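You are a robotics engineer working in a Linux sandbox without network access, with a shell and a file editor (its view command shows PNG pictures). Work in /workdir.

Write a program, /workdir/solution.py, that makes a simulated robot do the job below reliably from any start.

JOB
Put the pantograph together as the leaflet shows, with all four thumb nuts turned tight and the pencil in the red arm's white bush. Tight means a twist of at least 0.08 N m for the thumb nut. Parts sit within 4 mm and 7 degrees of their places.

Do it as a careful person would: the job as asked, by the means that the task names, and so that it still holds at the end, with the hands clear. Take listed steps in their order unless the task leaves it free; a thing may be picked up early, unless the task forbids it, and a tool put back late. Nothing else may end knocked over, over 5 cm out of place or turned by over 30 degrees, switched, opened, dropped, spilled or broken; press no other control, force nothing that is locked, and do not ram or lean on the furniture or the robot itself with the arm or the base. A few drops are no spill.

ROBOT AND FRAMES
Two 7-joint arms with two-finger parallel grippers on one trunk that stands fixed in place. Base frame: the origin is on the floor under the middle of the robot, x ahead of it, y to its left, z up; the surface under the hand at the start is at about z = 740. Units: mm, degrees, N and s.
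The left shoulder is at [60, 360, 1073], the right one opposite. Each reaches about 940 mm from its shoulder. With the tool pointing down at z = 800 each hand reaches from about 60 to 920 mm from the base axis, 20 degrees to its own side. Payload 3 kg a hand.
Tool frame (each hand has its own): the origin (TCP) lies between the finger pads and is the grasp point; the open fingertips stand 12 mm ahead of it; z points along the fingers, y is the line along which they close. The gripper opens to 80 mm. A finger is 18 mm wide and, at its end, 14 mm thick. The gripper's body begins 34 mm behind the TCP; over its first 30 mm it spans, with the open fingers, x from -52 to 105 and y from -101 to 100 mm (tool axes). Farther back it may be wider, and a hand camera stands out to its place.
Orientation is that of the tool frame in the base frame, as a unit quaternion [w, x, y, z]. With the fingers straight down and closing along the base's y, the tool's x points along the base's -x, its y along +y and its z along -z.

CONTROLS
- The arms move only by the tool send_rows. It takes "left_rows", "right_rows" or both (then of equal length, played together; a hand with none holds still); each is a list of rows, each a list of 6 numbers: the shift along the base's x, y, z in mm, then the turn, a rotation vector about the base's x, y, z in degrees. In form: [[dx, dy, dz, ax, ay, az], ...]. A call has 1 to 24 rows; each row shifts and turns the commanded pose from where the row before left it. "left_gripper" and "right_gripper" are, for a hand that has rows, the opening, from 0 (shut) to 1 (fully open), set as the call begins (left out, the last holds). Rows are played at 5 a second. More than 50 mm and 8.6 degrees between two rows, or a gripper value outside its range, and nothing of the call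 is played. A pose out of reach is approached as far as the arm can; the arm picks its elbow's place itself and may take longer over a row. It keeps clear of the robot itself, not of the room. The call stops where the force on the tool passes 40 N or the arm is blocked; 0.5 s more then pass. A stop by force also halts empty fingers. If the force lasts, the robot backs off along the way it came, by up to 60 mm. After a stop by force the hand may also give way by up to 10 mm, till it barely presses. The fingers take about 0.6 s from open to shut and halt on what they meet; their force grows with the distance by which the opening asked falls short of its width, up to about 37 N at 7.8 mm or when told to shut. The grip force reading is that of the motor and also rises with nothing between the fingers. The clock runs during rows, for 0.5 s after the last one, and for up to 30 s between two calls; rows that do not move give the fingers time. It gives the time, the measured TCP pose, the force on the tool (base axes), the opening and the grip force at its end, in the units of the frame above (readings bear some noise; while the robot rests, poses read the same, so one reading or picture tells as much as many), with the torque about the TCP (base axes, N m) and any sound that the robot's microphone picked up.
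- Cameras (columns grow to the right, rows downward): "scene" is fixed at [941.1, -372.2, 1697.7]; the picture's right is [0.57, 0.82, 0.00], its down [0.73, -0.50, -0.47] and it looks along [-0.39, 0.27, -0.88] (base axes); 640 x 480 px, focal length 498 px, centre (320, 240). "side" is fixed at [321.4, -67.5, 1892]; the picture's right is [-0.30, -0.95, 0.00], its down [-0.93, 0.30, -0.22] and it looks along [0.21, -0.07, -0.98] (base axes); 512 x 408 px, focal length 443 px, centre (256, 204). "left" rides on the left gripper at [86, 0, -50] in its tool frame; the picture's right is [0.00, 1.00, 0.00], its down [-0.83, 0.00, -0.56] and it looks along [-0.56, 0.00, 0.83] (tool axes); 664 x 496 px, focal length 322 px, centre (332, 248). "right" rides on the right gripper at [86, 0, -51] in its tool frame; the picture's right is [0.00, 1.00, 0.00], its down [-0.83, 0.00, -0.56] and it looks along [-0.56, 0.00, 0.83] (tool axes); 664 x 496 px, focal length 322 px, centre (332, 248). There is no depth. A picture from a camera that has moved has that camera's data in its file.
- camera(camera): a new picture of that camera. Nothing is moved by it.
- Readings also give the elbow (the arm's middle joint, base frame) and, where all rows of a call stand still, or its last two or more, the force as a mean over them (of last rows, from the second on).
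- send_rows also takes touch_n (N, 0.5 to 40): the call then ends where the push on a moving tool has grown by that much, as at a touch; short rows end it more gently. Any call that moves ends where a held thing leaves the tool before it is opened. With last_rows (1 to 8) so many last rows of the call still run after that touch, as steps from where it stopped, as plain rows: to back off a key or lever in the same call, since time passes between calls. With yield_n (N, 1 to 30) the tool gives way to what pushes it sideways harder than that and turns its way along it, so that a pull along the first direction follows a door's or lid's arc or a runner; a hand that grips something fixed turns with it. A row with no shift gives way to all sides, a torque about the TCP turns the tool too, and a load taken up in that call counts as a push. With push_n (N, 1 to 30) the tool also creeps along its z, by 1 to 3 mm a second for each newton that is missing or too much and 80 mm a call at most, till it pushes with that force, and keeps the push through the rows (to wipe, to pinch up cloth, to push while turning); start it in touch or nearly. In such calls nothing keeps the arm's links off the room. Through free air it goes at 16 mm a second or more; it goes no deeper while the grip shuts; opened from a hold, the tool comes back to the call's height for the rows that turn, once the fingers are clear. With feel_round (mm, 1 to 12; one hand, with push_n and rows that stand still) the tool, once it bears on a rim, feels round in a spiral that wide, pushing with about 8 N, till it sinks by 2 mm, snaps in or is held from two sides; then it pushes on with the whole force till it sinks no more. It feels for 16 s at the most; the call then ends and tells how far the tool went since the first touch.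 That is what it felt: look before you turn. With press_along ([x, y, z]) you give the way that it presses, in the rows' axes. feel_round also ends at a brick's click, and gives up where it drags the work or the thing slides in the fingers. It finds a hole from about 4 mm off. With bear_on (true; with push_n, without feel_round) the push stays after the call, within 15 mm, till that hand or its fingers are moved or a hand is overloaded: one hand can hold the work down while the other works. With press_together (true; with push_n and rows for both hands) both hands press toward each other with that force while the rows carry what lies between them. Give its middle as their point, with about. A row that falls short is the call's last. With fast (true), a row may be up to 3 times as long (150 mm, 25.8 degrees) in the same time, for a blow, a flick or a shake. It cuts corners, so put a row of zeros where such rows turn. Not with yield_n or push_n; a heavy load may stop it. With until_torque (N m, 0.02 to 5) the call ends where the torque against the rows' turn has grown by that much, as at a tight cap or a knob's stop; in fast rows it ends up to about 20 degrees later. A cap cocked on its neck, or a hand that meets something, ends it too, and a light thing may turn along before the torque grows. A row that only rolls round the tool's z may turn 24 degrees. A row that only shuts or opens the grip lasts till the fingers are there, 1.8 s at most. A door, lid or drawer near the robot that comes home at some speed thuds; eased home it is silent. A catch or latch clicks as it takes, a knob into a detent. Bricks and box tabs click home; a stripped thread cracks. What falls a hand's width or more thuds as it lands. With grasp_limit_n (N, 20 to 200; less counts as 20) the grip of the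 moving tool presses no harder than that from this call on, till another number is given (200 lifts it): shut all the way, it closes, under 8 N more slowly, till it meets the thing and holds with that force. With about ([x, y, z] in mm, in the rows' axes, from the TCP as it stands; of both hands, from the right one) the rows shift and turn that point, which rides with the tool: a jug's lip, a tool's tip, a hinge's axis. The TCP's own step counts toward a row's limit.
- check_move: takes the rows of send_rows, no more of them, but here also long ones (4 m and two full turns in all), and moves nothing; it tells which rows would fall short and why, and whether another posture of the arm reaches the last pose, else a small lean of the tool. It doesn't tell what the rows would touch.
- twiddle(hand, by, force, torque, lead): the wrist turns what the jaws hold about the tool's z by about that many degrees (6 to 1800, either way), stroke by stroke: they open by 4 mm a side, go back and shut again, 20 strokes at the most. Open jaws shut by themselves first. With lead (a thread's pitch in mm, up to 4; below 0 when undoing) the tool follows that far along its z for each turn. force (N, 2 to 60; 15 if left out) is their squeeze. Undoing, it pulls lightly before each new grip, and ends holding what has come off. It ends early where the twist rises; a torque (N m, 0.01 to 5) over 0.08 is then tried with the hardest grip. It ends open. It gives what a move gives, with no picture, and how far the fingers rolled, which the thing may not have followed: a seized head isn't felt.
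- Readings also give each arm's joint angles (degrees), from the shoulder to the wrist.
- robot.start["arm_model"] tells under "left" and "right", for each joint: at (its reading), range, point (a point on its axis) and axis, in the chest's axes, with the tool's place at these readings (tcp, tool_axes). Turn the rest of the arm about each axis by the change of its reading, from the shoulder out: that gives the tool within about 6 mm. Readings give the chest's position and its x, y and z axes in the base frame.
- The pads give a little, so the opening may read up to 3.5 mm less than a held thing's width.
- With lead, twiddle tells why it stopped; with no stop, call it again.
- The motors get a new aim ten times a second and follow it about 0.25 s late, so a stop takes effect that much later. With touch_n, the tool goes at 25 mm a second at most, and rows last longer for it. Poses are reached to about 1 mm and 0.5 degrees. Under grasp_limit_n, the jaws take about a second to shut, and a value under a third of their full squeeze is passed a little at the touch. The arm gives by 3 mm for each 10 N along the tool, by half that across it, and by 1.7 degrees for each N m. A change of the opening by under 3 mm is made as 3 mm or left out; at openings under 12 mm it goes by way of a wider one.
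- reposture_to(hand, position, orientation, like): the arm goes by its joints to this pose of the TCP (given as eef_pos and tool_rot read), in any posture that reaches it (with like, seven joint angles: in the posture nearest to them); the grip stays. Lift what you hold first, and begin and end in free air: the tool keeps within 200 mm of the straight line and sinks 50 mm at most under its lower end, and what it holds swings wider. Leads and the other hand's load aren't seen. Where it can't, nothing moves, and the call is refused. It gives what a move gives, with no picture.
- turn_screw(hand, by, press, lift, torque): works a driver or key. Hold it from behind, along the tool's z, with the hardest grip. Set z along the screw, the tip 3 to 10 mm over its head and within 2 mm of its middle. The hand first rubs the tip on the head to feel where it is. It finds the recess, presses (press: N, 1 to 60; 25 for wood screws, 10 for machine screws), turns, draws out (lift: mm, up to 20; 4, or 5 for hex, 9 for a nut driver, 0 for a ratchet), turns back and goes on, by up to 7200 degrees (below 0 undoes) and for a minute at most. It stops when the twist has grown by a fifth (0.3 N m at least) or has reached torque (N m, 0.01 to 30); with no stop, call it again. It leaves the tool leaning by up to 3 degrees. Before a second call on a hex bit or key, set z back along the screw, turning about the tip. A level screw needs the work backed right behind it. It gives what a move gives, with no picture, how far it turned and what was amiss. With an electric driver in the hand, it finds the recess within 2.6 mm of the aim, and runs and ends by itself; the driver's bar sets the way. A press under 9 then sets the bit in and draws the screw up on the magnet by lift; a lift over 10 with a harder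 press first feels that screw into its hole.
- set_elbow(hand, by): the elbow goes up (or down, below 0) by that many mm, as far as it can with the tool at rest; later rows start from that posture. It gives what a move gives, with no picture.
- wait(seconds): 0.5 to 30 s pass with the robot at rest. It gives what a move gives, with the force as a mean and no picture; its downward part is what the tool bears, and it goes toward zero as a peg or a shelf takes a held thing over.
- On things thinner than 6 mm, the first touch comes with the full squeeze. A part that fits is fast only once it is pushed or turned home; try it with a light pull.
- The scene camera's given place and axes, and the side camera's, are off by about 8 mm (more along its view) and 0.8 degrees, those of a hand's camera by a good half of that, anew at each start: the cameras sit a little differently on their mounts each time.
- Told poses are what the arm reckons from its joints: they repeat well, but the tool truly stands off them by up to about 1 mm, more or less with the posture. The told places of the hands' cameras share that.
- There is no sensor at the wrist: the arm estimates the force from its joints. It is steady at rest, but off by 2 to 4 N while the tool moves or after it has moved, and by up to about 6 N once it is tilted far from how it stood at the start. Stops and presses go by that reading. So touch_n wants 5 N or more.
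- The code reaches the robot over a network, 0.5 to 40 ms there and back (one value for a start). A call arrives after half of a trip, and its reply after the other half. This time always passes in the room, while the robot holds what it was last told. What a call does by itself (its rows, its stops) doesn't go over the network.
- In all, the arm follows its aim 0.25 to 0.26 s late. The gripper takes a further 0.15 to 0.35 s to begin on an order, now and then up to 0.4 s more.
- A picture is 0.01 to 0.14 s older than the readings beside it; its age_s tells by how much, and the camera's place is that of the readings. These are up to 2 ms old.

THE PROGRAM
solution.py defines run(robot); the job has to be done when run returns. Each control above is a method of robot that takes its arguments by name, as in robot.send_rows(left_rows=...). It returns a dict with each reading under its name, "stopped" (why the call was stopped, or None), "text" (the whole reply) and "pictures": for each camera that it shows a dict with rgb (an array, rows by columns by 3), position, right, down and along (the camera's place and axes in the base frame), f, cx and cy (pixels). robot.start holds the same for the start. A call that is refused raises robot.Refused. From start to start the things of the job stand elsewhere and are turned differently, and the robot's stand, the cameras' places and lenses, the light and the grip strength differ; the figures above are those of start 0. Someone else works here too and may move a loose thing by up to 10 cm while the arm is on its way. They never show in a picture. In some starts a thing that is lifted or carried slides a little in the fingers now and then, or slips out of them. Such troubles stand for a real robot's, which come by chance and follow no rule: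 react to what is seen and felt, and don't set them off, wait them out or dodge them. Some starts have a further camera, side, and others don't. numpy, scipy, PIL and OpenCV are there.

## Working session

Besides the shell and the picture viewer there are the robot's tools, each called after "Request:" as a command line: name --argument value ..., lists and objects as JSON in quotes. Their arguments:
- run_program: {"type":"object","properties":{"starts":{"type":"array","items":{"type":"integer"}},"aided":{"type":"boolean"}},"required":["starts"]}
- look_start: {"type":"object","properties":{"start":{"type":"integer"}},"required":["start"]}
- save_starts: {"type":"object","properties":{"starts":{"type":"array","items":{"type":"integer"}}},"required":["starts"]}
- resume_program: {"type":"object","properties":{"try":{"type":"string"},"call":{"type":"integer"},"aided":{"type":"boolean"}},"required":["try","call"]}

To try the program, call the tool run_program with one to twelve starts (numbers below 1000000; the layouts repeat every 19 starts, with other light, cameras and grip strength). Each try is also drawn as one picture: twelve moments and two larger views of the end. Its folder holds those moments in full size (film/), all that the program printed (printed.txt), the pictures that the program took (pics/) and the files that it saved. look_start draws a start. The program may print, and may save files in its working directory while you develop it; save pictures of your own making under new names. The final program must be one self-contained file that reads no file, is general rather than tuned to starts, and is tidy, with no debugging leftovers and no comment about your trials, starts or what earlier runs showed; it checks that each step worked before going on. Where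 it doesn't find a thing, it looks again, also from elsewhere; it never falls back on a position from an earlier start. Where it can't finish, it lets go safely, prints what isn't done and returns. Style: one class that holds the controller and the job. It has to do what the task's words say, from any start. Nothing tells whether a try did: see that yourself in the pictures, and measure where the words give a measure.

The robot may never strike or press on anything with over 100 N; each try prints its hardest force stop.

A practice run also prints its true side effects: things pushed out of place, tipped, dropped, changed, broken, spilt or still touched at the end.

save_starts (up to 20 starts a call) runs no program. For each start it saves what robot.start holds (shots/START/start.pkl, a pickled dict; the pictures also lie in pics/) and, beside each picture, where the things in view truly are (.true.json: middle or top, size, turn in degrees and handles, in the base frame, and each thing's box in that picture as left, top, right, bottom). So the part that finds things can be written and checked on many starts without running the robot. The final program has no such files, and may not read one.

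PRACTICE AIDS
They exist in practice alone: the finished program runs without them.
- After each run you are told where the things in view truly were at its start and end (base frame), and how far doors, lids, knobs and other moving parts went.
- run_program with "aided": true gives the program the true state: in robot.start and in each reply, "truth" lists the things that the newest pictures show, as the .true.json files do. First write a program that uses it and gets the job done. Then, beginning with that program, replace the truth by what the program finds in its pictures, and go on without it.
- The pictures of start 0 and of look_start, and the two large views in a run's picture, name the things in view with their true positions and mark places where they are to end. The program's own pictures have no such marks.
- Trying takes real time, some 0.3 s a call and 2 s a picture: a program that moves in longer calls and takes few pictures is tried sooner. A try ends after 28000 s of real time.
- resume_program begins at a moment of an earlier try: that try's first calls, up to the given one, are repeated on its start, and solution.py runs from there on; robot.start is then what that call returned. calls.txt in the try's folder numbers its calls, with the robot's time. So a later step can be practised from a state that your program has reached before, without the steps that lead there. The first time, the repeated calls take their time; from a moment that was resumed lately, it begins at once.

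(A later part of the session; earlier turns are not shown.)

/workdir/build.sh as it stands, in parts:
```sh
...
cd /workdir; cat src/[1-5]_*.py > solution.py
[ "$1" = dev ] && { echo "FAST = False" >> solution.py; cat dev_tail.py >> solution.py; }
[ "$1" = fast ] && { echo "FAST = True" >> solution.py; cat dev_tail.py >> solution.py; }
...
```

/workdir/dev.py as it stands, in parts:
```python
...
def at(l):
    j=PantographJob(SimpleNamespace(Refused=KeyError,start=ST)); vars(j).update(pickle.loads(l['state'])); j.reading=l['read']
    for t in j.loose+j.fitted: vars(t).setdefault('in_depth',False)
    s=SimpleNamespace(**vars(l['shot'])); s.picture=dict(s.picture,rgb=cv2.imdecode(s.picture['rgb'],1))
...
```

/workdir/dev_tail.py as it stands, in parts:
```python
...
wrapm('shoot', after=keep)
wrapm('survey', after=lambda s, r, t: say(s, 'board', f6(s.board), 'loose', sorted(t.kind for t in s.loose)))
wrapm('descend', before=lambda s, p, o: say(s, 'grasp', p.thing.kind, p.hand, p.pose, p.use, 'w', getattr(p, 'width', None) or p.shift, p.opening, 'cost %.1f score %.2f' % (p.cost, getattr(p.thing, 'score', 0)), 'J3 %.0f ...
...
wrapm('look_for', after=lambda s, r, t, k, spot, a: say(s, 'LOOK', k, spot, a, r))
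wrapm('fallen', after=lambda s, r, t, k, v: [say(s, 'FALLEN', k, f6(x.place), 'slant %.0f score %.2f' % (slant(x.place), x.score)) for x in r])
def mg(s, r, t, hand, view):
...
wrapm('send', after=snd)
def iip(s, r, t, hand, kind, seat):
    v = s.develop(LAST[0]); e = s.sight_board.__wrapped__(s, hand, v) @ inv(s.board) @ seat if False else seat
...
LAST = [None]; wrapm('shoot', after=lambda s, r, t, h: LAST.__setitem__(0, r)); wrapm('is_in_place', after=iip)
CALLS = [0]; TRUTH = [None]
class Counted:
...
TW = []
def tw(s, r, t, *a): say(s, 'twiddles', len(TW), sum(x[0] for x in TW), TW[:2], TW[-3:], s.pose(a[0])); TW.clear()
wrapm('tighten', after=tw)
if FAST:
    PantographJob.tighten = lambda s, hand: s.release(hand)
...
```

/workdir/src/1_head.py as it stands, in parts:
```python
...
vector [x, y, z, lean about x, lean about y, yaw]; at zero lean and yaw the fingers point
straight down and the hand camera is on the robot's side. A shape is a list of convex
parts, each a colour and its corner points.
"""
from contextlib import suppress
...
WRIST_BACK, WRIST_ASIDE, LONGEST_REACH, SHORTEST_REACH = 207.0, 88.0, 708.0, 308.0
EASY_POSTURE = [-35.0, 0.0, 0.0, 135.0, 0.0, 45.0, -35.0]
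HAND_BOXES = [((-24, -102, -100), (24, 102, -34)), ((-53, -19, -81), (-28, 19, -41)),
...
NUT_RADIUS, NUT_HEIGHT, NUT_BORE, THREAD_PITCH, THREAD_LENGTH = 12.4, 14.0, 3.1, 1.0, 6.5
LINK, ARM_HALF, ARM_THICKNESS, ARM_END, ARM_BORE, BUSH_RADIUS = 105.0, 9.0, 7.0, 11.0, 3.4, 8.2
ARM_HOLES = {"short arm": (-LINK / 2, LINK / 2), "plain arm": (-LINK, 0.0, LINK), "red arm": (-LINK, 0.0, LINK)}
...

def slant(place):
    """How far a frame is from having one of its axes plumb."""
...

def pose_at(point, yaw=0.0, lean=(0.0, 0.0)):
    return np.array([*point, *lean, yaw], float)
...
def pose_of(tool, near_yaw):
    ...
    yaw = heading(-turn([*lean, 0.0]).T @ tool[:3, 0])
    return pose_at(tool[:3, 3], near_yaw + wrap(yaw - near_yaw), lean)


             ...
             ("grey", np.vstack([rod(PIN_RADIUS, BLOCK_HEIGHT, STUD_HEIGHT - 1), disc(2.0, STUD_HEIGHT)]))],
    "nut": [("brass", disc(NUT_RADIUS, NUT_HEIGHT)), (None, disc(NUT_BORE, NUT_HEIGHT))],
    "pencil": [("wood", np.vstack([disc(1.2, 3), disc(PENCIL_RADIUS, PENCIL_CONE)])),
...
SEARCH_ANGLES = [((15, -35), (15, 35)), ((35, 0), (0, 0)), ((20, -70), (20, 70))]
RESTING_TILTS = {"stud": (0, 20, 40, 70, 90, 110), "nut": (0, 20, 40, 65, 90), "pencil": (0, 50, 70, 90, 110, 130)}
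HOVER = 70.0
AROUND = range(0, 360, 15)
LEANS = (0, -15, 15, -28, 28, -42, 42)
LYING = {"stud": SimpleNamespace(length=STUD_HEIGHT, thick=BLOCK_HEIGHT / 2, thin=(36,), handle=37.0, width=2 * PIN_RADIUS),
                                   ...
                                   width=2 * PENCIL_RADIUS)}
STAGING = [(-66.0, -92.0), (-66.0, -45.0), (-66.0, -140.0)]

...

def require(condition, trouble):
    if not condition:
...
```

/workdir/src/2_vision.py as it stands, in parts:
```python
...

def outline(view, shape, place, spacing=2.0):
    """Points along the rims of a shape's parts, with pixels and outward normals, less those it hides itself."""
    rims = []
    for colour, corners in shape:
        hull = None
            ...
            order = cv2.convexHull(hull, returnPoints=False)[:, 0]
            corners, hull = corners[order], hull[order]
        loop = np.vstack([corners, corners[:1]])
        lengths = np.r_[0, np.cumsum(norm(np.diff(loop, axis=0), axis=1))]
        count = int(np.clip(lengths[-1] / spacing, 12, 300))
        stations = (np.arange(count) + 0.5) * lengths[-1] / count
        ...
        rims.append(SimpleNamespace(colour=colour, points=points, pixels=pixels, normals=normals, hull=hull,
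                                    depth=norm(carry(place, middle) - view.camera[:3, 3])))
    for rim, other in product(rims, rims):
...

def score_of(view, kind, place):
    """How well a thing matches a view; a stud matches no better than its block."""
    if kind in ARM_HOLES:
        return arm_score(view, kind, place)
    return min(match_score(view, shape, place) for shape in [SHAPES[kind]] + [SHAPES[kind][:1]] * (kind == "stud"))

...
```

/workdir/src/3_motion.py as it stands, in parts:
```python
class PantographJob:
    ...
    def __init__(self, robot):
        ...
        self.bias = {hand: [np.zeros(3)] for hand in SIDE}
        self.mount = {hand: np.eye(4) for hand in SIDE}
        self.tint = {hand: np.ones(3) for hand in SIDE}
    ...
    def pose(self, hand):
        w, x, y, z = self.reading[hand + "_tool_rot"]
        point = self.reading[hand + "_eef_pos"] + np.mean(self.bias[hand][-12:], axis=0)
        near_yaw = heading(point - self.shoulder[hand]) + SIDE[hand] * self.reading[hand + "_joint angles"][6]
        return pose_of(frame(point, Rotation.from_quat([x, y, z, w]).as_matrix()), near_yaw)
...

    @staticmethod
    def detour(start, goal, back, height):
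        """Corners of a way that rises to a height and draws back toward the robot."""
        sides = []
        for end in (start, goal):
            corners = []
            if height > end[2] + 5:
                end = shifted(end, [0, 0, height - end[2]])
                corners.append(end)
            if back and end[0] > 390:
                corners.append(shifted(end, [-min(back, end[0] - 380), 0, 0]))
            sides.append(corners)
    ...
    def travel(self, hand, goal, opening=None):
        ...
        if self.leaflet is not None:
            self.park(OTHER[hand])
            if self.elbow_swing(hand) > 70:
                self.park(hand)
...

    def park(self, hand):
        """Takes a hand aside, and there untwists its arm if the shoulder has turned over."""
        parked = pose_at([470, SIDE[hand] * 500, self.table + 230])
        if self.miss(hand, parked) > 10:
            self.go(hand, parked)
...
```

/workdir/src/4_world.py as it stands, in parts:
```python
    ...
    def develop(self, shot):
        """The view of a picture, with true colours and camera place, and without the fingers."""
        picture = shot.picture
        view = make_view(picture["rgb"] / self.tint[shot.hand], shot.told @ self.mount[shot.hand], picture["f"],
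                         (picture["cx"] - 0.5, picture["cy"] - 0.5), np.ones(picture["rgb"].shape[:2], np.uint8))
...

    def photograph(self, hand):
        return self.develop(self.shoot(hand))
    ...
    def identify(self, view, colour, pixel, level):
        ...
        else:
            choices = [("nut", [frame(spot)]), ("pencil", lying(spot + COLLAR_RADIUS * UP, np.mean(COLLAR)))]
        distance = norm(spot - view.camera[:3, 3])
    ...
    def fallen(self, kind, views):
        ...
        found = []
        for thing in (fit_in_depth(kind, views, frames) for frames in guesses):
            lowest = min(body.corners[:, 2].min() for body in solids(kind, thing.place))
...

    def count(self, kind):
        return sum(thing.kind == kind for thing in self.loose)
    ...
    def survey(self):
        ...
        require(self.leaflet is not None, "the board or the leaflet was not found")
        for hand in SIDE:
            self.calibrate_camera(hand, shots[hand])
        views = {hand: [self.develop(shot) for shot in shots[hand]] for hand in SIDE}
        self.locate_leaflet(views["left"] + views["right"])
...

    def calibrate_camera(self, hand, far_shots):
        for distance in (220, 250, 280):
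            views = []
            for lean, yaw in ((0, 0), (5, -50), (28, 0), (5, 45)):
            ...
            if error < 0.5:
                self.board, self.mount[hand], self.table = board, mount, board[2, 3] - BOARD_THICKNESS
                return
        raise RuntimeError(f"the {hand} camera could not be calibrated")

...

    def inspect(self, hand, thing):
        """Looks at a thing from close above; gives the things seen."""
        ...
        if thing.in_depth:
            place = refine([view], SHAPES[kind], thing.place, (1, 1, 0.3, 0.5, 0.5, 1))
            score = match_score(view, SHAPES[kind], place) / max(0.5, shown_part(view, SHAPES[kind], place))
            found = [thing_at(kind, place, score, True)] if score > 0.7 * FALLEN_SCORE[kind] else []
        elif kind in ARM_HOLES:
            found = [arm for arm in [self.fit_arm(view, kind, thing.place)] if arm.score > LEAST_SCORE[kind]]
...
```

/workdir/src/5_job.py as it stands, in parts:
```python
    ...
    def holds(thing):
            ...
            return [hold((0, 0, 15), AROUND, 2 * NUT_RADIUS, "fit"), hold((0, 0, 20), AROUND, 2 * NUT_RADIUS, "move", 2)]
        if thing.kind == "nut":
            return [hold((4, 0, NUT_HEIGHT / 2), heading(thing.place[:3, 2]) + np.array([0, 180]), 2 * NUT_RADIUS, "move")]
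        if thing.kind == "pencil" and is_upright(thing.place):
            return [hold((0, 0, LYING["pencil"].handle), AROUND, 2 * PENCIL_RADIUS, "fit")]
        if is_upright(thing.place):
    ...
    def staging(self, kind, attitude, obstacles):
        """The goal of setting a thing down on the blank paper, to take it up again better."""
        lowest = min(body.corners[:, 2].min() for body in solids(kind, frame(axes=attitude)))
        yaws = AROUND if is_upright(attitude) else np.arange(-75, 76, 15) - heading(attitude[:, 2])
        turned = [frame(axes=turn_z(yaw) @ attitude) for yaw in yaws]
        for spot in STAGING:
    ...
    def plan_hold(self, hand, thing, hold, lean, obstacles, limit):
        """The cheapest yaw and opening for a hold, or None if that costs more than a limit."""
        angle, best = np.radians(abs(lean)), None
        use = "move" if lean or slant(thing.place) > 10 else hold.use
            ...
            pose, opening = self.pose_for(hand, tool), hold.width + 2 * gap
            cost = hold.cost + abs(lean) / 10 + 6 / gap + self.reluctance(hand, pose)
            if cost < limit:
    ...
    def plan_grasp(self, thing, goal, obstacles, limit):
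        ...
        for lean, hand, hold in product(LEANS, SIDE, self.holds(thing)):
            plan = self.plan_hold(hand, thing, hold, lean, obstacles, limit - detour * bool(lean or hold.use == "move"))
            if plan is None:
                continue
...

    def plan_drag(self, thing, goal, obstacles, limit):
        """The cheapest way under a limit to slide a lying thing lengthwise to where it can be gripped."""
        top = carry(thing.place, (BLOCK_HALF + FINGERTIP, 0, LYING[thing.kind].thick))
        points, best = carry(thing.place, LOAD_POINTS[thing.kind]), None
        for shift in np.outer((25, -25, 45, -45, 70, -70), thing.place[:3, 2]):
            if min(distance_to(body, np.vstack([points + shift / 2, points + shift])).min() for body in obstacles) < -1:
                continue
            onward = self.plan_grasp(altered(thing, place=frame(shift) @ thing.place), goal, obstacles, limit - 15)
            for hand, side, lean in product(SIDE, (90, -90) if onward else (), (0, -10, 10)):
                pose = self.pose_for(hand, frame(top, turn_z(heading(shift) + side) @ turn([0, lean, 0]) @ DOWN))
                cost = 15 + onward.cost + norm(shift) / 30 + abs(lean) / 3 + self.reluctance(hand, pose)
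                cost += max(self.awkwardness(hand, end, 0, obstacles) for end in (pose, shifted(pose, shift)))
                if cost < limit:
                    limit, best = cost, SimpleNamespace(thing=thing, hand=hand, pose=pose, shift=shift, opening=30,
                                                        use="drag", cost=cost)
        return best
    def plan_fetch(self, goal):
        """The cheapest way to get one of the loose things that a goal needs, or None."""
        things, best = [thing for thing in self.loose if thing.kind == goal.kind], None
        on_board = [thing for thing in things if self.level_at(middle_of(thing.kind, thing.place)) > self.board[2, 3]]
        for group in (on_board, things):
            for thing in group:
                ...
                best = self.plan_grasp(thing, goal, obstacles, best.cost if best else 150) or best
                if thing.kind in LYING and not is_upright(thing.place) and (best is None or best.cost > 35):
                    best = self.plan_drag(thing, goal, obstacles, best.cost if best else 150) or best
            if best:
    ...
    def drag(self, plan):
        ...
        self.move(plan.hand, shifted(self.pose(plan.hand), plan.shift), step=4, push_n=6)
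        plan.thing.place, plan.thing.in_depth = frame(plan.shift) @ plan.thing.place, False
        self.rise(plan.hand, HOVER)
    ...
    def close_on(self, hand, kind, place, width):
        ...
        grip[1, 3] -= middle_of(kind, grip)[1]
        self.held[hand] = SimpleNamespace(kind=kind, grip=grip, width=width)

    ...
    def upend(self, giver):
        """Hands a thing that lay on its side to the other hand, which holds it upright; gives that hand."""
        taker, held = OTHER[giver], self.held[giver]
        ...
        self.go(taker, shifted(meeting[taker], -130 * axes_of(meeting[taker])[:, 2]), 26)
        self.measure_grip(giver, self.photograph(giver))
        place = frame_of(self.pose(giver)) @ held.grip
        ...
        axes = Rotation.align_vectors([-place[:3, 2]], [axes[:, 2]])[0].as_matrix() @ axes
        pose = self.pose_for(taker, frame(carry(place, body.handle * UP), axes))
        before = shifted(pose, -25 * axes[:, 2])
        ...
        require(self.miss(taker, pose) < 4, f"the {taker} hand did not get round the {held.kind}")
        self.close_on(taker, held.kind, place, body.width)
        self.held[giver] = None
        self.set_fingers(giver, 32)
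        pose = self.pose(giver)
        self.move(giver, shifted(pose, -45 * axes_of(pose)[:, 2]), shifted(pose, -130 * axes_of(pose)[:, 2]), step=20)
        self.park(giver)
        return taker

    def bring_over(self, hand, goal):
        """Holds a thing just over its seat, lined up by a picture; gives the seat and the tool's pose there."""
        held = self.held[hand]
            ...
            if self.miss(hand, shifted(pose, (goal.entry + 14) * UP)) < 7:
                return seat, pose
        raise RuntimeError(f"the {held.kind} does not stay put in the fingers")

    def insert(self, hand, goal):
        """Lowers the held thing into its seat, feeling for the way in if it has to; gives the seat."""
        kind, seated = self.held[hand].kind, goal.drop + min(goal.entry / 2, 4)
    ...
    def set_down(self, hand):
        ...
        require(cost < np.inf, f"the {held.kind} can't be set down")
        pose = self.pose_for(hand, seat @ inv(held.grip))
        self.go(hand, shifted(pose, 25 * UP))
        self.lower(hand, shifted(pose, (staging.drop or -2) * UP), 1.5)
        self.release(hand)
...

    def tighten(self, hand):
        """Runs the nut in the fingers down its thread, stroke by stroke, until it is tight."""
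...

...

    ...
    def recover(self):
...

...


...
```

View /workdir/view/m.png

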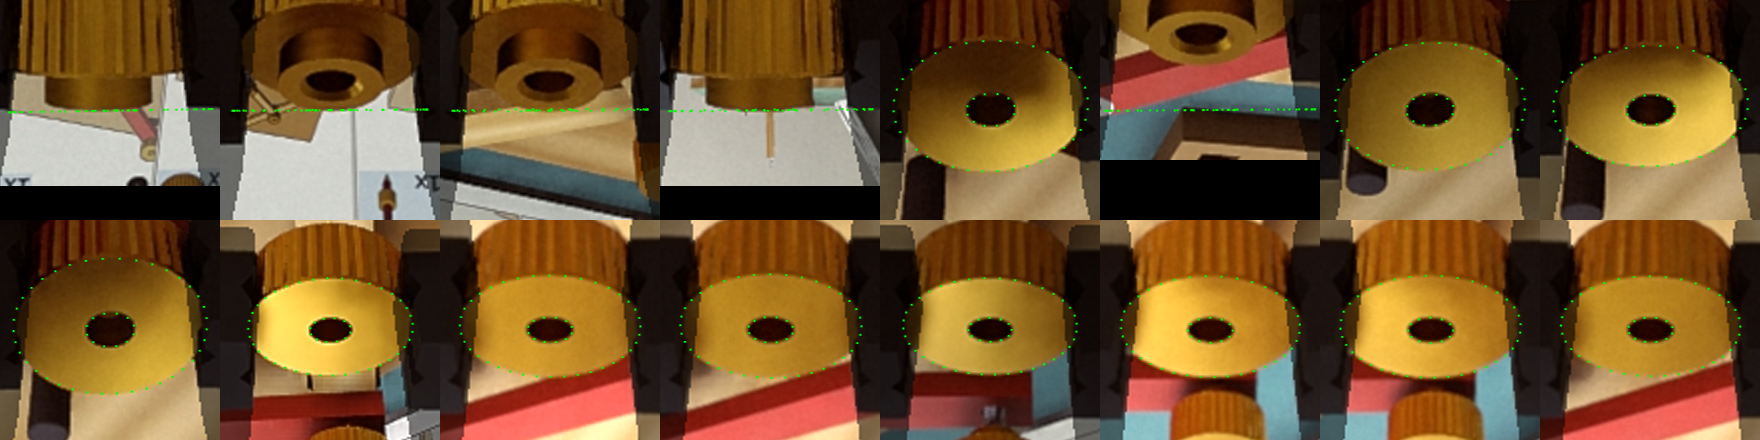

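```bash
cd /workdir; rm -rf src_v3; cp -r src src_v3; cat ed.py; cat > p1.py <<'E'
from ed import F
with F('src/1_head.py') as f:
    f.rep('''straight down and the hand camera is on the robot's side. A shape is a list of convex
parts, each a colour and its corner points.''','''straight down and the hand camera is on the robot's side. A shape is a list of convex
parts, each a colour and its corner points; a flat part shows only on the side from which
its corners run anticlockwise.''')
    f.rep('''EASY_POSTURE = [''','''PARKING = ((470.0, 500.0), (660.0, 540.0))
EASY_POSTURE = [''')
    f.rep('''LINK, ARM_HALF,''','''HUB_RADIUS, HUB_HEIGHT = 7.0, 4.0
LINK, ARM_HALF,''')
    f.rep('''    "nut": [("brass", disc(NUT_RADIUS, NUT_HEIGHT)), (None, disc(NUT_BORE, NUT_HEIGHT))],''',
'''    "nut": [("brass", disc(NUT_RADIUS, NUT_HEIGHT)), (None, disc(NUT_BORE, NUT_HEIGHT)),
            ("brass", disc(NUT_RADIUS, HUB_HEIGHT)[::-1]), (None, disc(HUB_RADIUS, 0)[::-1]),
            (None, disc(NUT_BORE, 0)[::-1])],''')
    f.rep('''"nut": (0, 20, 40, 65, 90)''','''"nut": (0, 20, 40, 65, 90, 115, 140, 160, 180)''')
    f.cut('LEANS = (0','STAGING =','''LEANS = [(0, pitch) for pitch in (0, -15, 15, -28, 28, -42, 42)] + list(product((-10, 10), (0, -15, 15)))
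LYING = {"stud": SimpleNamespace(length=STUD_HEIGHT, thick=BLOCK_HEIGHT / 2, thin=(36,), width=2 * PIN_RADIUS),
         "pencil": SimpleNamespace(length=PENCIL_LENGTH, thick=np.mean(COLLAR), thin=(53, 14), width=2 * PENCIL_RADIUS)}
HANDOVER = {"stud": SimpleNamespace(handle=37.0, width=2 * PIN_RADIUS, lean=45, yaw=90, height=135),
            "pencil": SimpleNamespace(handle=56.5, width=2 * PENCIL_RADIUS, lean=45, yaw=90, height=135),
            "nut": SimpleNamespace(handle=15.0, width=2 * NUT_RADIUS, lean=90, yaw=0, height=190)}
UPSIDE_DOWN = frame(NUT_HEIGHT * UP, turn([180, 0, 0]))
TIME_LIMIT = 6000.0
''')
    f.rep('''def require(''','''def lowest_of(kind, place):
    return min(body.corners[:, 2].min() for body in solids(kind, place))


def righting(kind, attitude):
    """The rotation vector that takes a thing to the nearest attitude in which it can rest."""
    axis = np.argmax(np.abs(attitude[2]))
    if kind in ("nut", "pencil") and axis != 2:
        upward = unit(UP - attitude[:, 2] * attitude[2, 2])
    else:
        upward = attitude[:, axis] * np.sign(attitude[2, axis])
    return Rotation.align_vectors([UP], [upward])[0].as_rotvec(degrees=True)


def require(''')
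    f.cut('def slant(place)','def pose_at','')
    f.rep('''def require(''','''def slant(thing):
    return norm(righting(thing.kind, thing.place[:3, :3]))


def require(''')
with F('src/2_vision.py') as f:
    f.rep('''            corners, hull = corners[order], hull[order]
''','''            corners, hull = corners[order], hull[order]
        elif np.cross(*np.diff(corners[:3], axis=0)) @ (eye - corners[0]) < 0:
            continue
''')
    f.rep('''    rims = []
    for colour, corners in shape:''','''    rims, eye = [], carry(inv(place), view.camera[:3, 3])
    for colour, corners in shape:''')
    f.rep("depth=norm(carry(place, middle) - view.camera[:3, 3])))","depth=norm(middle - eye)))")
    f.rep('''def score_of(view, kind, place):
    """How well a thing matches a view; a stud matches no better than its block."""
    if kind in ARM_HOLES:
        return arm_score(view, kind, place)
''','''def is_wrong_way(view, place):
    """Whether a close view shows a nut's hub where its flat face should be, or the other way round."""
    eye = carry(inv(place), view.camera[:3, 3])
    if norm(eye) > 220 or abs(unit(eye)[2]) < 0.6:
        return False
    rings = np.array([disc(radius, NUT_HEIGHT if eye[2] > 0 else HUB_HEIGHT) for radius in np.linspace(5, 10.2, 5)])
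    light = cv2.GaussianBlur(view.rgb[..., 0] + view.rgb[..., 1], (0, 0), 0.7)
    steps = np.diff(np.log(sample(light, project(view, carry(place, rings))) + 8), axis=0)
    return (np.percentile(np.abs(steps).max(0), 75) > 0.2) == (eye[2] > 0)


def score_of(view, kind, place):
    """How well a thing matches a view; a stud matches no better than its block."""
    if kind in ARM_HOLES:
        return arm_score(view, kind, place)
    if kind == "nut" and is_wrong_way(view, place):
        return 0.0
''')
with F('src/3_motion.py') as f:
    f.rep('''        self.mount =''','''        self.offset = {hand: np.zeros(3) for hand in SIDE}
        self.mount =''')
    f.rep('''np.mean(self.bias[hand][-12:], axis=0)
''','''np.mean(self.bias[hand][-12:], axis=0) + self.offset[hand]
''')
    f.rep('''            self.park(OTHER[hand])
            if self.elbow''','''            self.park(OTHER[hand], goal)
            if self.elbow''')
    f.rep('''    def park(self, hand):
        """Takes a hand aside, and there untwists its arm if the shoulder has turned over."""
        parked = pose_at([470, SIDE[hand] * 500, self.table + 230])
''','''    def park(self, hand, clear_of=np.zeros(6)):
        """Takes a hand aside, and there untwists its arm if the shoulder has turned over."""
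        spots = [pose_at([x, SIDE[hand] * y, self.table + 230]) for x, y in PARKING]
        parked = max(spots, key=lambda spot: min(300, norm((spot - clear_of)[:2])))
''')
with F('src/4_world.py') as f:
    f.cut('        picture = shot.picture\n','    def photograph','''        picture, shift = shot.picture, frame(self.offset[shot.hand])
        told, tool = shift @ shot.told, shift @ shot.tool
        view = make_view(picture["rgb"] / self.tint[shot.hand], told @ self.mount[shot.hand], picture["f"],
                         (picture["cx"] - 0.5, picture["cy"] - 0.5), np.ones(picture["rgb"].shape[:2], np.uint8))
        finger = FINGER_OUTLINE + [0, shot.opening / 2 + 1, 0]
        view = hiding(view, [carry(tool, finger), carry(tool, finger * [1, -1, 1])])
        return altered(view, told=told, tool=tool)

''')
    f.rep('''            choices = [("nut", [frame(spot)]), ("pencil", lying(spot + COLLAR_RADIUS * UP, np.mean(COLLAR)))]''',
'''            choices = [("nut", [frame(spot)]), ("nut", [frame(spot) @ UPSIDE_DOWN]),
                       ("pencil", lying(spot + COLLAR_RADIUS * UP, np.mean(COLLAR)))]''')
    f.rep('''        for hand in SIDE:
            self.calibrate_camera(hand, shots[hand])
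''','''        boards = {hand: self.calibrate_camera(hand, shots[hand]) for hand in SIDE}
        self.offset = {hand: (self.board - boards[hand])[:3, 3] for hand in SIDE}
''')
    f.rep('''    def calibrate_camera(self, hand, far_shots):
''','''    def calibrate_camera(self, hand, far_shots):
        """Finds how a hand's camera sits on its mount; gives the board's frame as that arm reckons it."""
''')
    f.rep('''board[2, 3] - BOARD_THICKNESS
                return
''','''board[2, 3] - BOARD_THICKNESS
                return board
''')
    f.cut('        for thing in (fit_in_depth','    def count','''        for thing in (self.rested(fit_in_depth(kind, views, frames)) for frames in guesses):
            margins = [3.0 * (other.kind == kind) for other in known]
            if (thing.score > FALLEN_SCORE[kind] and -1 < lowest_of(kind, thing.place) - self.table < 55
                    and not any(overlap(thing, other, margin) for other, margin in zip(known, margins))):
                found.append(thing)
        return distinct(found)[:1]

    def rested(self, thing):
        """A thing that was seen nearly flat on a surface, or a little in it, is put exactly on it."""
        middle = middle_of(thing.kind, thing.place)
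        flat = frame(middle, turn(righting(thing.kind, thing.place[:3, :3]))) @ frame(-middle) @ thing.place
        for place, above in [(flat, 3.0)] * (slant(thing) < (3 if thing.kind in ARM_HOLES else 9)) + [(thing.place, 0.0)]:
            height = lowest_of(thing.kind, place) - (self.level_at(middle) if above else self.table)
            if -5 < height < above:
                return altered(thing, place=frame(-height * UP) @ place)
        return thing

''')
    f.cut('            place = refine([view], SHAPES[kind], thing.place, (1, 1, 0.3','        elif kind in ARM_HOLES','''            found = [seen for seen in self.refit(view, thing) if seen.score > 0.7 * FALLEN_SCORE[kind]][:1]
''')
    f.rep('''    def inspect(self''','''    @staticmethod
    def refit(view, thing):
        """A thing of known height and slant as a close view shows it; a nut may lie either way up."""
        shape = SHAPES[thing.kind]
        for guess in [thing.place] + [thing.place @ UPSIDE_DOWN] * (thing.kind == "nut"):
            place = refine([view], shape, align(view, shape, [guess], 6)[1], (1, 1, 0.3, 0.5, 0.5, 1))
            if thing.kind != "nut" or not is_wrong_way(view, place):
                score = match_score(view, shape, place) / max(0.5, shown_part(view, shape, place))
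                yield thing_at(thing.kind, place, score, True)

    def inspect(self''')
with F('src/5_job.py') as f:
    f.rep('''        if thing.kind == "nut":
            return [hold((4, 0''','''        if thing.kind == "nut" and is_upright(thing.place @ UPSIDE_DOWN):
            return [hold((0, 0, -0.5), AROUND, 2 * NUT_RADIUS, "upend")]
        if thing.kind == "nut":
            return [hold((4, 0''')
    f.rep('LYING["pencil"].handle','HANDOVER["pencil"].handle')
    f.rep('''        lowest = min(body.corners[:, 2].min() for body in solids(kind, frame(axes=attitude)))
        yaws = AROUND if is_upright(attitude) else np.arange(-75, 76, 15) - heading(attitude[:, 2])
''','''        lowest, yaws = lowest_of(kind, frame(axes=attitude)), AROUND
        if kind in LYING and not is_upright(attitude):
            yaws = np.arange(-75, 76, 15) - heading(attitude[:, 2])
''')
    f.cut('        angle, best = np.radians(abs(lean)), None','            cost = hold.cost + abs(lean)','''        (roll, pitch), best = np.radians(np.abs(lean)), None
        use = "move" if any(lean) or slant(thing) > 10 else hold.use
        pads = carry(thing.place, hold.spot) + (9.5 * np.sin(pitch) + 4 * np.cos(pitch) - FINGERTIP) * UP
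        for gap, yaw in product((5.5, 2.5), hold.yaws):
            dip = (hold.width / 2 + gap + 11) * np.sin(roll)
            tool = frame(pads + dip * UP, turn_z(yaw) @ turn([*lean, 0]) @ DOWN) @ frame((4 - FINGERTIP) * UP)
            pose, opening = self.pose_for(hand, tool), hold.width + 2 * gap
''')
    f.rep("cost = hold.cost + abs(lean) / 10 + 6 / gap","cost = hold.cost + abs(lean[1]) / 10 + 3 * dip + 6 / gap")
    f.rep('''            plan = self.plan_hold(hand, thing, hold, lean, obstacles, limit - detour * bool(lean or hold.use == "move"))
''','''            extra = detour * (any(lean) or hold.use == "move")
            plan = self.plan_hold(hand, thing, hold, lean, obstacles, limit - extra)
''')
    f.cut('    def plan_drag','                cost = 15 + onward','''    def plan_drag(self, thing, goal, obstacles, limit):
        """The cheapest way under a limit to slide a flat or lying thing to where it can be gripped."""
        crest = max(solids(thing.kind, thing.place), key=lambda body: body.corners[:, 2].max())
        top = np.r_[crest.centre[:2], crest.corners[:, 2].max() + FINGERTIP]
        along = heading(thing.place[:3, 2 if thing.kind in LYING else 0])
        points, best = carry(thing.place, LOAD_POINTS[thing.kind]), None
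        for way, angle in product((25, 45, 70), range(0, 360, 180 if thing.kind == "pencil" else 60)):
            shift = way * turn_z(along + angle)[:, 0]
            swept = np.vstack([points + share * shift for share in (0.3, 0.6, 1)])
            if self.level_at(top + shift) != self.level_at(top) or min(distance_to(b, swept).min() for b in obstacles) < -1:
                continue
            onward = self.plan_grasp(altered(thing, place=frame(shift) @ thing.place), goal, obstacles, limit - 15)
            for hand, side, lean in product(SIDE, (90, -90, 0, 180) if onward else (), (0, -10, 10)):
                pose = self.pose_for(hand, frame(top, turn_z(along + side) @ turn([0, lean, 0]) @ DOWN))
''')
    f.rep("cost = 15 + onward.cost + norm(shift) / 30","cost = 15 + onward.cost + way / 30")
    f.rep('''                if thing.kind in LYING and not is_upright(thing.place) and (best is None or best.cost > 35):
''','''                is_low = thing.kind not in LYING or not is_upright(thing.place)
                if is_low and slant(thing) < 5 and (best is None or best.cost > 40):
''')
    f.rep('''        things, best = [thing for thing in self.loose if thing.kind == goal.kind], None
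''','''        things, best = [thing for thing in self.loose if thing.kind == goal.kind
                        and not any(sits_in(thing, later) for later in self.goals[1:])], None
''')
    f.rep("plan.thing.place, plan.thing.in_depth = frame(plan.shift) @ plan.thing.place, False",
          "plan.thing.place = frame(plan.shift) @ plan.thing.place\n        plan.thing.in_depth &= plan.thing.kind in ARM_HOLES")
    f.cut('        """Hands a thing that lay on its side','        self.measure_grip(giver','''        """Hands a thing that did not stand upright to the other hand, which holds it so; gives that hand."""
        taker, held = OTHER[giver], self.held[giver]
        way = HANDOVER[held.kind]
        spot = [max(430.0, self.board[0, 3] - 70), 0, self.table + way.height]
        meeting = {hand: pose_at(spot, -yaw * SIDE[hand], (-way.lean * SIDE[hand], 0))
                   for hand, yaw in ((giver, way.yaw), (taker, 90))}
        self.park(taker)
        self.go(giver, meeting[giver])
        self.go(taker, shifted(meeting[taker], -130 * axes_of(meeting[taker])[:, 2]), max(26, way.width + 14))
''')
    f.rep("body.handle * UP","way.handle * UP"); f.rep("place, body.width)","place, way.width)")
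    f.rep("self.set_fingers(giver, 32)","self.set_fingers(giver, held.width + 16)")
    f.rep('''        self.park(giver)
        return taker''','''        self.park(giver)
        self.go(taker, pose_at(spot, meeting[taker][5]))
        return taker''')
    f.rep('''lined up by a picture; gives the seat and the tool's pose there."""''','''lined up by a picture; gives the tool's pose in the seat."""''')
    f.rep("                return seat, pose\n","                return pose\n")
    f.cut('        """Lowers the held thing into its seat','        pose = self.pose_for(hand, seat @ inv(held.grip))\n        self.go(hand, shifted(pose, 25','''        """Lowers the held thing into its seat, feeling for the way in if it has to."""
        held = self.held[hand]

        def is_seated():
            height = (frame_of(self.pose(hand)) @ held.grip - goal.seats[0])[2, 3]
            return height < goal.drop + min(goal.entry / 2 + 0.5, 4)

        for spiral in (4, 5, 6):
            pose = self.bring_over(hand, goal)
            above, bottom = shifted(pose, (goal.entry + 3) * UP), shifted(pose, (goal.drop or -2.5) * UP)
            self.move(hand, above, step=6)
            self.settle(hand, above, within=0.4)
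            self.lower(hand, bottom, 1.3)
            if not is_seated():
                self.send(hand, np.zeros((3, 6)), push_n=8, feel_round=spiral)
                self.lower(hand, np.r_[self.pose(hand)[:2], bottom[2], pose[3:]], 1.3)
                self.measure_grip(hand, self.photograph(hand))
            if is_seated():
                return
            self.rise(hand, pose[2] + goal.entry + 14 - self.pose(hand)[2])
        self.missed = goal.seats[0][:3, 3]
        raise RuntimeError(f"the {held.kind} did not go into its place")

    def set_down(self, hand):
        """Puts the held thing on the blank paper; a nut or an arm that is on edge is tipped toward its face."""
        held, obstacles = self.held[hand], self.obstacles()
        attitude = axes_of(self.pose(hand)) @ held.grip[:3, :3]
        level = righting(held.kind, attitude)
        if held.kind not in LYING and abs(attitude[2, 2]) < 0.7:
            level = Rotation.align_vectors([UP], [attitude[:, 2]])[0].as_rotvec(degrees=True)
        for most, drop in product((48, 36, 26, 0), (0, 4, 10)):
            staging = self.staging(held.kind, turn(unit(level) * min(norm(level), most)) @ attitude, obstacles)
            cost, seat = self.choose_seat(hand, held, altered(staging, drop=drop), obstacles, self.pose(hand))
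            if cost < np.inf:
                break
        require(cost < np.inf, f"the {held.kind} can't be set down")
''')
    f.rep("(staging.drop or -2)","(drop or -2)")
    f.cut('    def tighten(self','    # ------------------------------------------------------------------ the job','''    def tighten(self, hand, seat):
        """Runs a nut that rests on its stud down the thread, stroke by stroke, until it is tight."""
        obstacles, choices = self.obstacles(), []
        for yaw in AROUND:
            pose = self.pose_for(hand, frame(carry(seat, (NUT_HEIGHT + 2) * UP), turn_z(yaw) @ DOWN))
            cost, stroke = self.choose_stroke(hand, pose, obstacles)
            choices.append((cost + self.miss(hand, pose) / 180, stroke, pose))
        cost, stroke, pose = min(choices, key=lambda choice: choice[0])
        require(cost < np.inf, "there is no room to turn the nut")
        self.go(hand, shifted(pose, 30 * UP), 2 * NUT_RADIUS + 13)
        self.settle(hand, shifted(pose, 30 * UP))
        require(self.lower(hand, pose, 2.5) < 3, "the fingers met something beside the nut")
        turned = stops = 0
        while stops < 2:
            self.settle(hand, pose, within=1.2)
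            self.reading = self.robot.twiddle(hand=hand, by=stroke, lead=THREAD_PITCH, torque=TIGHT)
            stop = self.reading["stopped"] or ""
            turned += max(self.reading["fingers rolled"], 10)
            stops = stops + 1 if "torque" in stop else 0
            require(self.opening(hand) > 2 * NUT_RADIUS and "force" not in stop, "the fingers lost the nut")
            require(turned < 360 * (THREAD_LENGTH / THREAD_PITCH + 3), "the nut does not get tight")
        self.rise(hand, HOVER)

    def check_place(self, hand, kind, seat, play=0.0):
        """Checks by pictures that a thing sits in a seat, or up to some play higher; gives the seat as seen."""
        shape = SHAPES[kind]
        for yaw in (None, -40, 40):
            if yaw:
                self.go(hand, self.viewpoint(hand, seat[:3, 3], 170, 10, yaw))
            view = self.photograph(hand)
            sighted = self.sight_board(hand, view) @ inv(self.board) @ seat
            for height, reaches in product(np.arange(play, -1, -3), ((3, 2), (6, 3, 2))):
                expected = frame(height * UP) @ sighted
                place = refine([view], shape, expected, (0.4, 0.4, 3, 1, 1, 0.5), reaches=reaches)
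                score = score_of(view, kind, place) if kind == "nut" else match_score(view, shape, place)
                if score > (0.4 if kind == "nut" else 0.23) and norm((place - expected)[:3, 3]) < 4:
                    return sighted
        raise RuntimeError(f"the {kind} is not seen in its place")

''')
    f.cut('        """Gets a thing that a goal needs into a hand','            if plan.use == "drag"','''        """Gives the hand that holds a thing ready for its goal, or that is over one which has fallen into place."""
        for _ in range(8):
            plan = self.approach(goal)
            if sits_in(plan.thing, goal):
                self.forget(plan.thing)
                return plan.hand
''')
    f.cut('        seat = self.insert(hand, goal)','        self.fitted.append','''        if self.held[hand]:
            self.insert(hand, goal)
            self.release(hand)
            self.rise(hand, HOVER)
        seat = goal.seats[0]
        self.missed = seat[:3, 3]
        if goal.kind == "nut":
            seat = frame(-THREAD_LENGTH * UP) @ seat
            self.tighten(hand, self.check_place(hand, "nut", seat, THREAD_LENGTH))
        self.check_place(hand, goal.kind, seat)
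''')
    f.rep("        while self.patience > 0:",'''        while self.patience > 0 and self.reading["time_s"] - self.robot.start["time_s"] < TIME_LIMIT:''')
    f.cut('        except self.troubles as trouble:\n            print("Nothing','        self.finish()','''            self.goals = self.steps()
        except self.troubles as trouble:
            print("Nothing is done:", trouble)
        while self.goals and self.complete(self.goals[0]):
            print("Done:", self.goals.pop(0).name)
''')
with F('src/1_head.py') as f:
    f.rep('TIME_LIMIT = 6000.0','TIGHT = 0.2\nTIME_LIMIT = 6000.0')
    f.rep('''def require(''','''def sits_in(thing, goal):
    """Whether a thing is in a goal's seat; a nut may be anywhere on its thread."""
    seat, play = goal.seats[0], THREAD_LENGTH * (goal.kind == "nut")
    shift = (thing.place - seat)[:3, 3]
    is_square = thing.kind not in ARM_HOLES or any(thing.place[:3, 0] @ seat[:3, 0] > 0.995 for seat in goal.seats)
    return (thing.kind == goal.kind and thing.place[2, 2] > 0.97 and is_square
            and norm(shift[:2]) < 4 and -3 - play < shift[2] < 3)


def require(''')
E
python p1.py && ./build.sh
```

```text
class F:
    def __init__(s,p): s.p='/workdir/'+p; s.s=open(s.p).read()
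    def rep(s,a,b,n=1):
        assert s.s.count(a)>=1,('missing',a)
        assert n==0 or s.s.count(a)==n,('count',s.s.count(a),a)
        s.s=s.s.replace(a,b); return s
    def cut(s,a,b,new):
        i=s.s.index(a); k=s.s.index(b,i+1) if b else len(s.s); s.s=s.s[:i]+new+s.s[k:]; return s
    def __enter__(s): return s
    def __exit__(s,t,*a):
        if not t: open(s.p,'w').write(s.s)
1608 solution.py
```

```bash
cd /workdir; cat > p2.py <<'E'
from ed import F
with F('src/2_vision.py') as f:
    f.rep('''        elif np.cross(*np.diff(corners[:3], axis=0)) @ (eye - corners[0]) < 0:
            continue
''','')
    f.rep('''    for colour, corners in shape:
        hull = None''','''    for colour, corners in facing(shape, eye):
        hull = None''')
    f.rep('''def outline(view''','''def facing(shape, eye):
    """The parts of a shape, less the flat ones that are turned away from an eye."""
    sight = eye - shape[0][1][0]
    return [(colour, corners) for colour, corners in shape
            if np.ptp(corners[:, 2]) > 0 or np.cross(*np.diff(corners[:3], axis=0)) @ sight >= 0] or shape


def outline(view''')
with F('src/4_world.py') as f:
    f.cut('        """A thing that was seen nearly flat','    def count','''        """Puts a thing that was seen about flat on a surface exactly on it."""
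        kind, middle = thing.kind, middle_of(thing.kind, thing.place)
        flat = frame(middle, turn(righting(kind, thing.place[:3, :3]))) @ frame(-middle) @ thing.place
        height = lowest_of(kind, flat) - self.level_at(middle)
        if slant(thing) < (3 if kind in ARM_HOLES else 9) and abs(height) < 4:
            return altered(thing, place=frame(-height * UP) @ flat)
        return altered(thing, place=frame(np.clip(self.table - lowest_of(kind, thing.place), 0, 4) * UP) @ thing.place)

''')
with F('src/5_job.py') as f:
    f.rep("grip=grip, width=width)","grip=grip, width=width, attitude=place[:3, :3])")
    f.rep('''        self.held[giver] = None
''','''        self.held[giver], self.held[taker].attitude = None, np.eye(3)
''')
    f.rep("        self.go(taker, pose_at(spot, meeting[taker][5]))\n","")
    f.rep('''        attitude = axes_of(self.pose(hand)) @ held.grip[:3, :3]
        level = righting(held.kind, attitude)
''','''        attitude, level = held.attitude, righting(held.kind, held.attitude)
''')
with F('dev_tail.py') as f:
    f.rep("slant(x.place)","slant(x)")
    f.cut("def iip(","CALLS = [0]",'''def iip(s, r, t, hand, kind, seat, play=0):
    v = s.develop(LAST[0]); p = max((refine([v], SHAPES[kind], frame(z * UP) @ r, (0.4, 0.4, 3, 1, 1, 0.5), reaches=(3, 2)) for z in np.arange(play, -1, -3)), key=lambda p: match_score(v, SHAPES[kind], p))
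    say(s, 'in place', f6(inv(r) @ p), '%.2f' % match_score(v, SHAPES[kind], p))
LAST = [None]; wrapm('shoot', after=lambda s, r, t, h: LAST.__setitem__(0, r)); wrapm('check_place', after=iip)
wrapm('upend', before=lambda s, h: say(s, 'UPEND', s.held[h].kind, h))
''')
    f.rep("TW[:2], TW[-3:], s.pose(a[0]))","[x[0] for x in TW[-3:]], {x[2][-25:] for x in TW}, 'open', s.opening(a[0]))")
    f.cut("if FAST:","def run(robot)",'''TIME_LIMIT = 1300 if FAST else 3200
if FAST:
    PantographJob.tighten = lambda s, hand, seat: None
    iip0 = PantographJob.check_place
    PantographJob.check_place = lambda s, hand, kind, seat, play=0: seat if play else iip0(s, hand, kind, seat, THREAD_LENGTH * (kind == 'nut'))
''')
    f.rep("'loose', sorted(t.kind for t in s.loose)","'offset', s.offset['left'], 'loose', len(s.loose)")
with F('dev.py') as f:
    f.rep("    for t in j.loose+j.fitted: vars","    for h in j.held.values():\n        if h: vars(h).setdefault('attitude',np.eye(3))\n    for t in j.loose+j.fitted: vars")
E
python p2.py && ./build.sh; cat t4.py | head -30; (time python t6.py) 2>&1 | cut -c1-140
```

```text
1610 solution.py
from dev import *
S=dict(sets()); SC=pickle.load(open('scen.pkl','rb')); ims=[]; lab=[]; R=[]
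for s,D in S.items():
    j=job_of(s,D); j.leaflet,j.holder=SC[s]; T=[t for t in D['things'] if NAME.get(t['name']) in('stud','nut','pencil')]; seen=set(); tt=0;n=0
    for i,l in enumerate(D['log']):
        if l['tag']=='board' or (l['hand']=='left' and l['tag']=='close'): continue
        v=j.develop(l['shot']); t0=time.time(); F=j.small_things(v); tt+=time.time()-t0; n+=1; hit=set()
        for f in F:
            c=carry(f.place,[0,0,{'stud':23,'nut':7,'pencil':30}[f.kind]]); d=[norm(c-t['centre']) if NAME[t['name']]==f.kind else 99 for t in T]; k=int(np.argmin(d)); t=T[k]
            ey=0 if f.kind=='nut' else wrap(heading(f.place[:3,0])-t['yaw'],90) if f.place[2,2]>.5 else wrap(heading(-f.place[:3,2])-t['yaw']-90-180*(s==21)) if f.kind=='pencil' else 0
            if d[k]<8: hit.add(k)
            tgt=l['tag']=='close' and l['thing']['centre']==t['centre'] and d[k]<8
            R.append((f.kind,tgt,d[k],abs(ey),f.score,f.distance))
            if d[k]>4 or (tgt and abs(ey)>4) or abs(ey)>90:
                ims.append(crop(v,draw(v,[(f.kind,f.place)]),c,90)); lab.append('%d/%d %s %.2f d%.0f y%.0f r%d'%(s,i,f.kind,f.score,d[k],ey,f.distance))
        if l['tag']=='survey': seen|=hit
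        for k,t in enumerate(T):
            c=np.array(t['centre']); u=j.uncluttered(v)
            if k not in hit and shows(v,c,40) and sample(u.seen,project(v,c[None]))[0]>.5 and unit(c-v.camera[:3,3])[2]<-.55:
                ims.append(crop(v,draw(u,[]),c,90)); lab.append('%d/%d MISS r%d'%(s,i,norm(c-v.camera[:3,3])))
    print(s,'survey found',len(seen),'of',len(T),'t %.2f'%(tt/n))
for k in ('stud','nut','pencil'):
    for tg in (True,False):
        a=np.array([r[2:] for r in R if r[0]==k and r[1]==tg and r[2]<8]); print(k,tg,len(a),'d',np.percentile(a[:,0],[50,95,100]),'yaw',np.percentile(a[:,1],[50,95,100]),'score',np.percentile(a[:,2],[0,5,50]))
print(len(ims)); montage(ims[:66],'view/m.png',11,None,lab)
0 Rf6 Rf6 Lf6 Rf7 Lf5 Lf4 Lf8 Lf4 Rf5 Rf5 Rf5 Rf5 Rm^10:41w8Lu6 t11
1 Lf6 Lf6 Rf6 Rf6 Lf5 Lf5 Lf8 Lf4 Lf5 Lf5 Lf5 Lf6 Ru7 t11
2 Lf6 Rm16w6Lf6 Rf9 Rm^28:19w6Lf6 Lf5 Lf4 Lf8 Lf4 Lf6 Lf5 Rf6 Rf6 Rm24w8Lu6 t11
3 Rf6 Rf6 Lf6 Lf7 Lf5 Lf4 Lf8 Lf4 Lf5 Rf5 Lf5 Lf7 Rm^28:24w16Lu6 t10
4 Rf6 Rf6 Rf6 Lf8 Lf5 Lf4 Lf8 Lf4 Rf6 Lf5 Rf5 Rm^15:20w25Rf5 Rm24w8Lu6 t10
5 Rf6 Rf6 Rf6 Lf6 Lf5 Lf4 Lf8 Lf4 Rf5 Lf5 Lf5 Lf9 Dr46(45)Rm26w60Lu6 t13
6 Rf8 Rf7 Rf6 Rm^28:19w6Lf6 Lf5 Lf4 Lf9 Lf4 Rf7 Lf6 Rf5 Rf5 Rm24w8Lu6 t11
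7 Lf6 Lf6 Rf6 Rf6 Lf5 Lf4 Lf8 Lf4 Lf5 Lf5 Rf5 Rf6 Ru6 t11
8 Lf7 Rm16w16Lf5 Rf6 Rm24w6Lu6Lf5 Lf5 Lf4 Lf8 Lf4 Lf8 Rm18w25Lf5 Rf9 Rm^42:26w25Lf5 Rm24w8Lu6 t11
9 Lf6 Rf6 Rf6 Rf10 Lf5 Lf5 Lf8 Lf4 Rf7 Rf6 Rf5 Rf5 Ru7 t9
10 Lf6 Lf6 Rf8 Rm^15:19w6Rf6 Lf5 Lf4 Lf8 Lf5 Lf7 Lf5 Rf5 Rf5 Ru6 t10
11 Lf6 Lf6 Rf6 Lf10 Lf5 Lf5 Lf8 Lf6 Lf5 Lf5 Rf5 Rf5 Rm26w60Lu6 t11
12 Lf6 Lf6 Rf6 Lf6 Lf5 Lf5 Lf8 Lf4 Lf5 Lf5 Rf5 Rf9 Ru7 t9
13 Rf6 Rf6 Rf6 Rf6 Lf5 Lf4 Lf8 Lf4 Rf5 Rf5 Rf5 Rf5 Ru7 t9
14 Rf9 Rf8 Rf6 Rf6 Lf5 Lf4 Lf8 Lf4 Lf5 Rf8 Rf5 Rf7 Ru8 t9
15 Rf6 Rf6 Rf6 Rf6 Lf5 Lf5 Lf8 Lf4 Rf7 Lf8 Rm^15:20w25Rf5 Rm^28:21w25Rf5 Lu6 t12
16 Lf6 Rf10 Rf8 Rm^15:17w6Lf6 Lf5 Lf4 Lf8 Lf4 Lf5 Lf5 Rf5 Rf5 Lu6 t10
17 Lf6 Rf7 Lf8 Rf9 Lf5 Lf4 Lf8 Lf4 Lf5 Lf5 Lf5 Lf5 Lu6 t10
18 Lf6 Lf6 Rf5 Rf6 Lf5 Lf4 Lf8 Lf4 Lf5 Lf5 Rf5 Rf5 Ru6 t9

real	3m17.652s
user	3m17.136s
sys	0m0.116s
```

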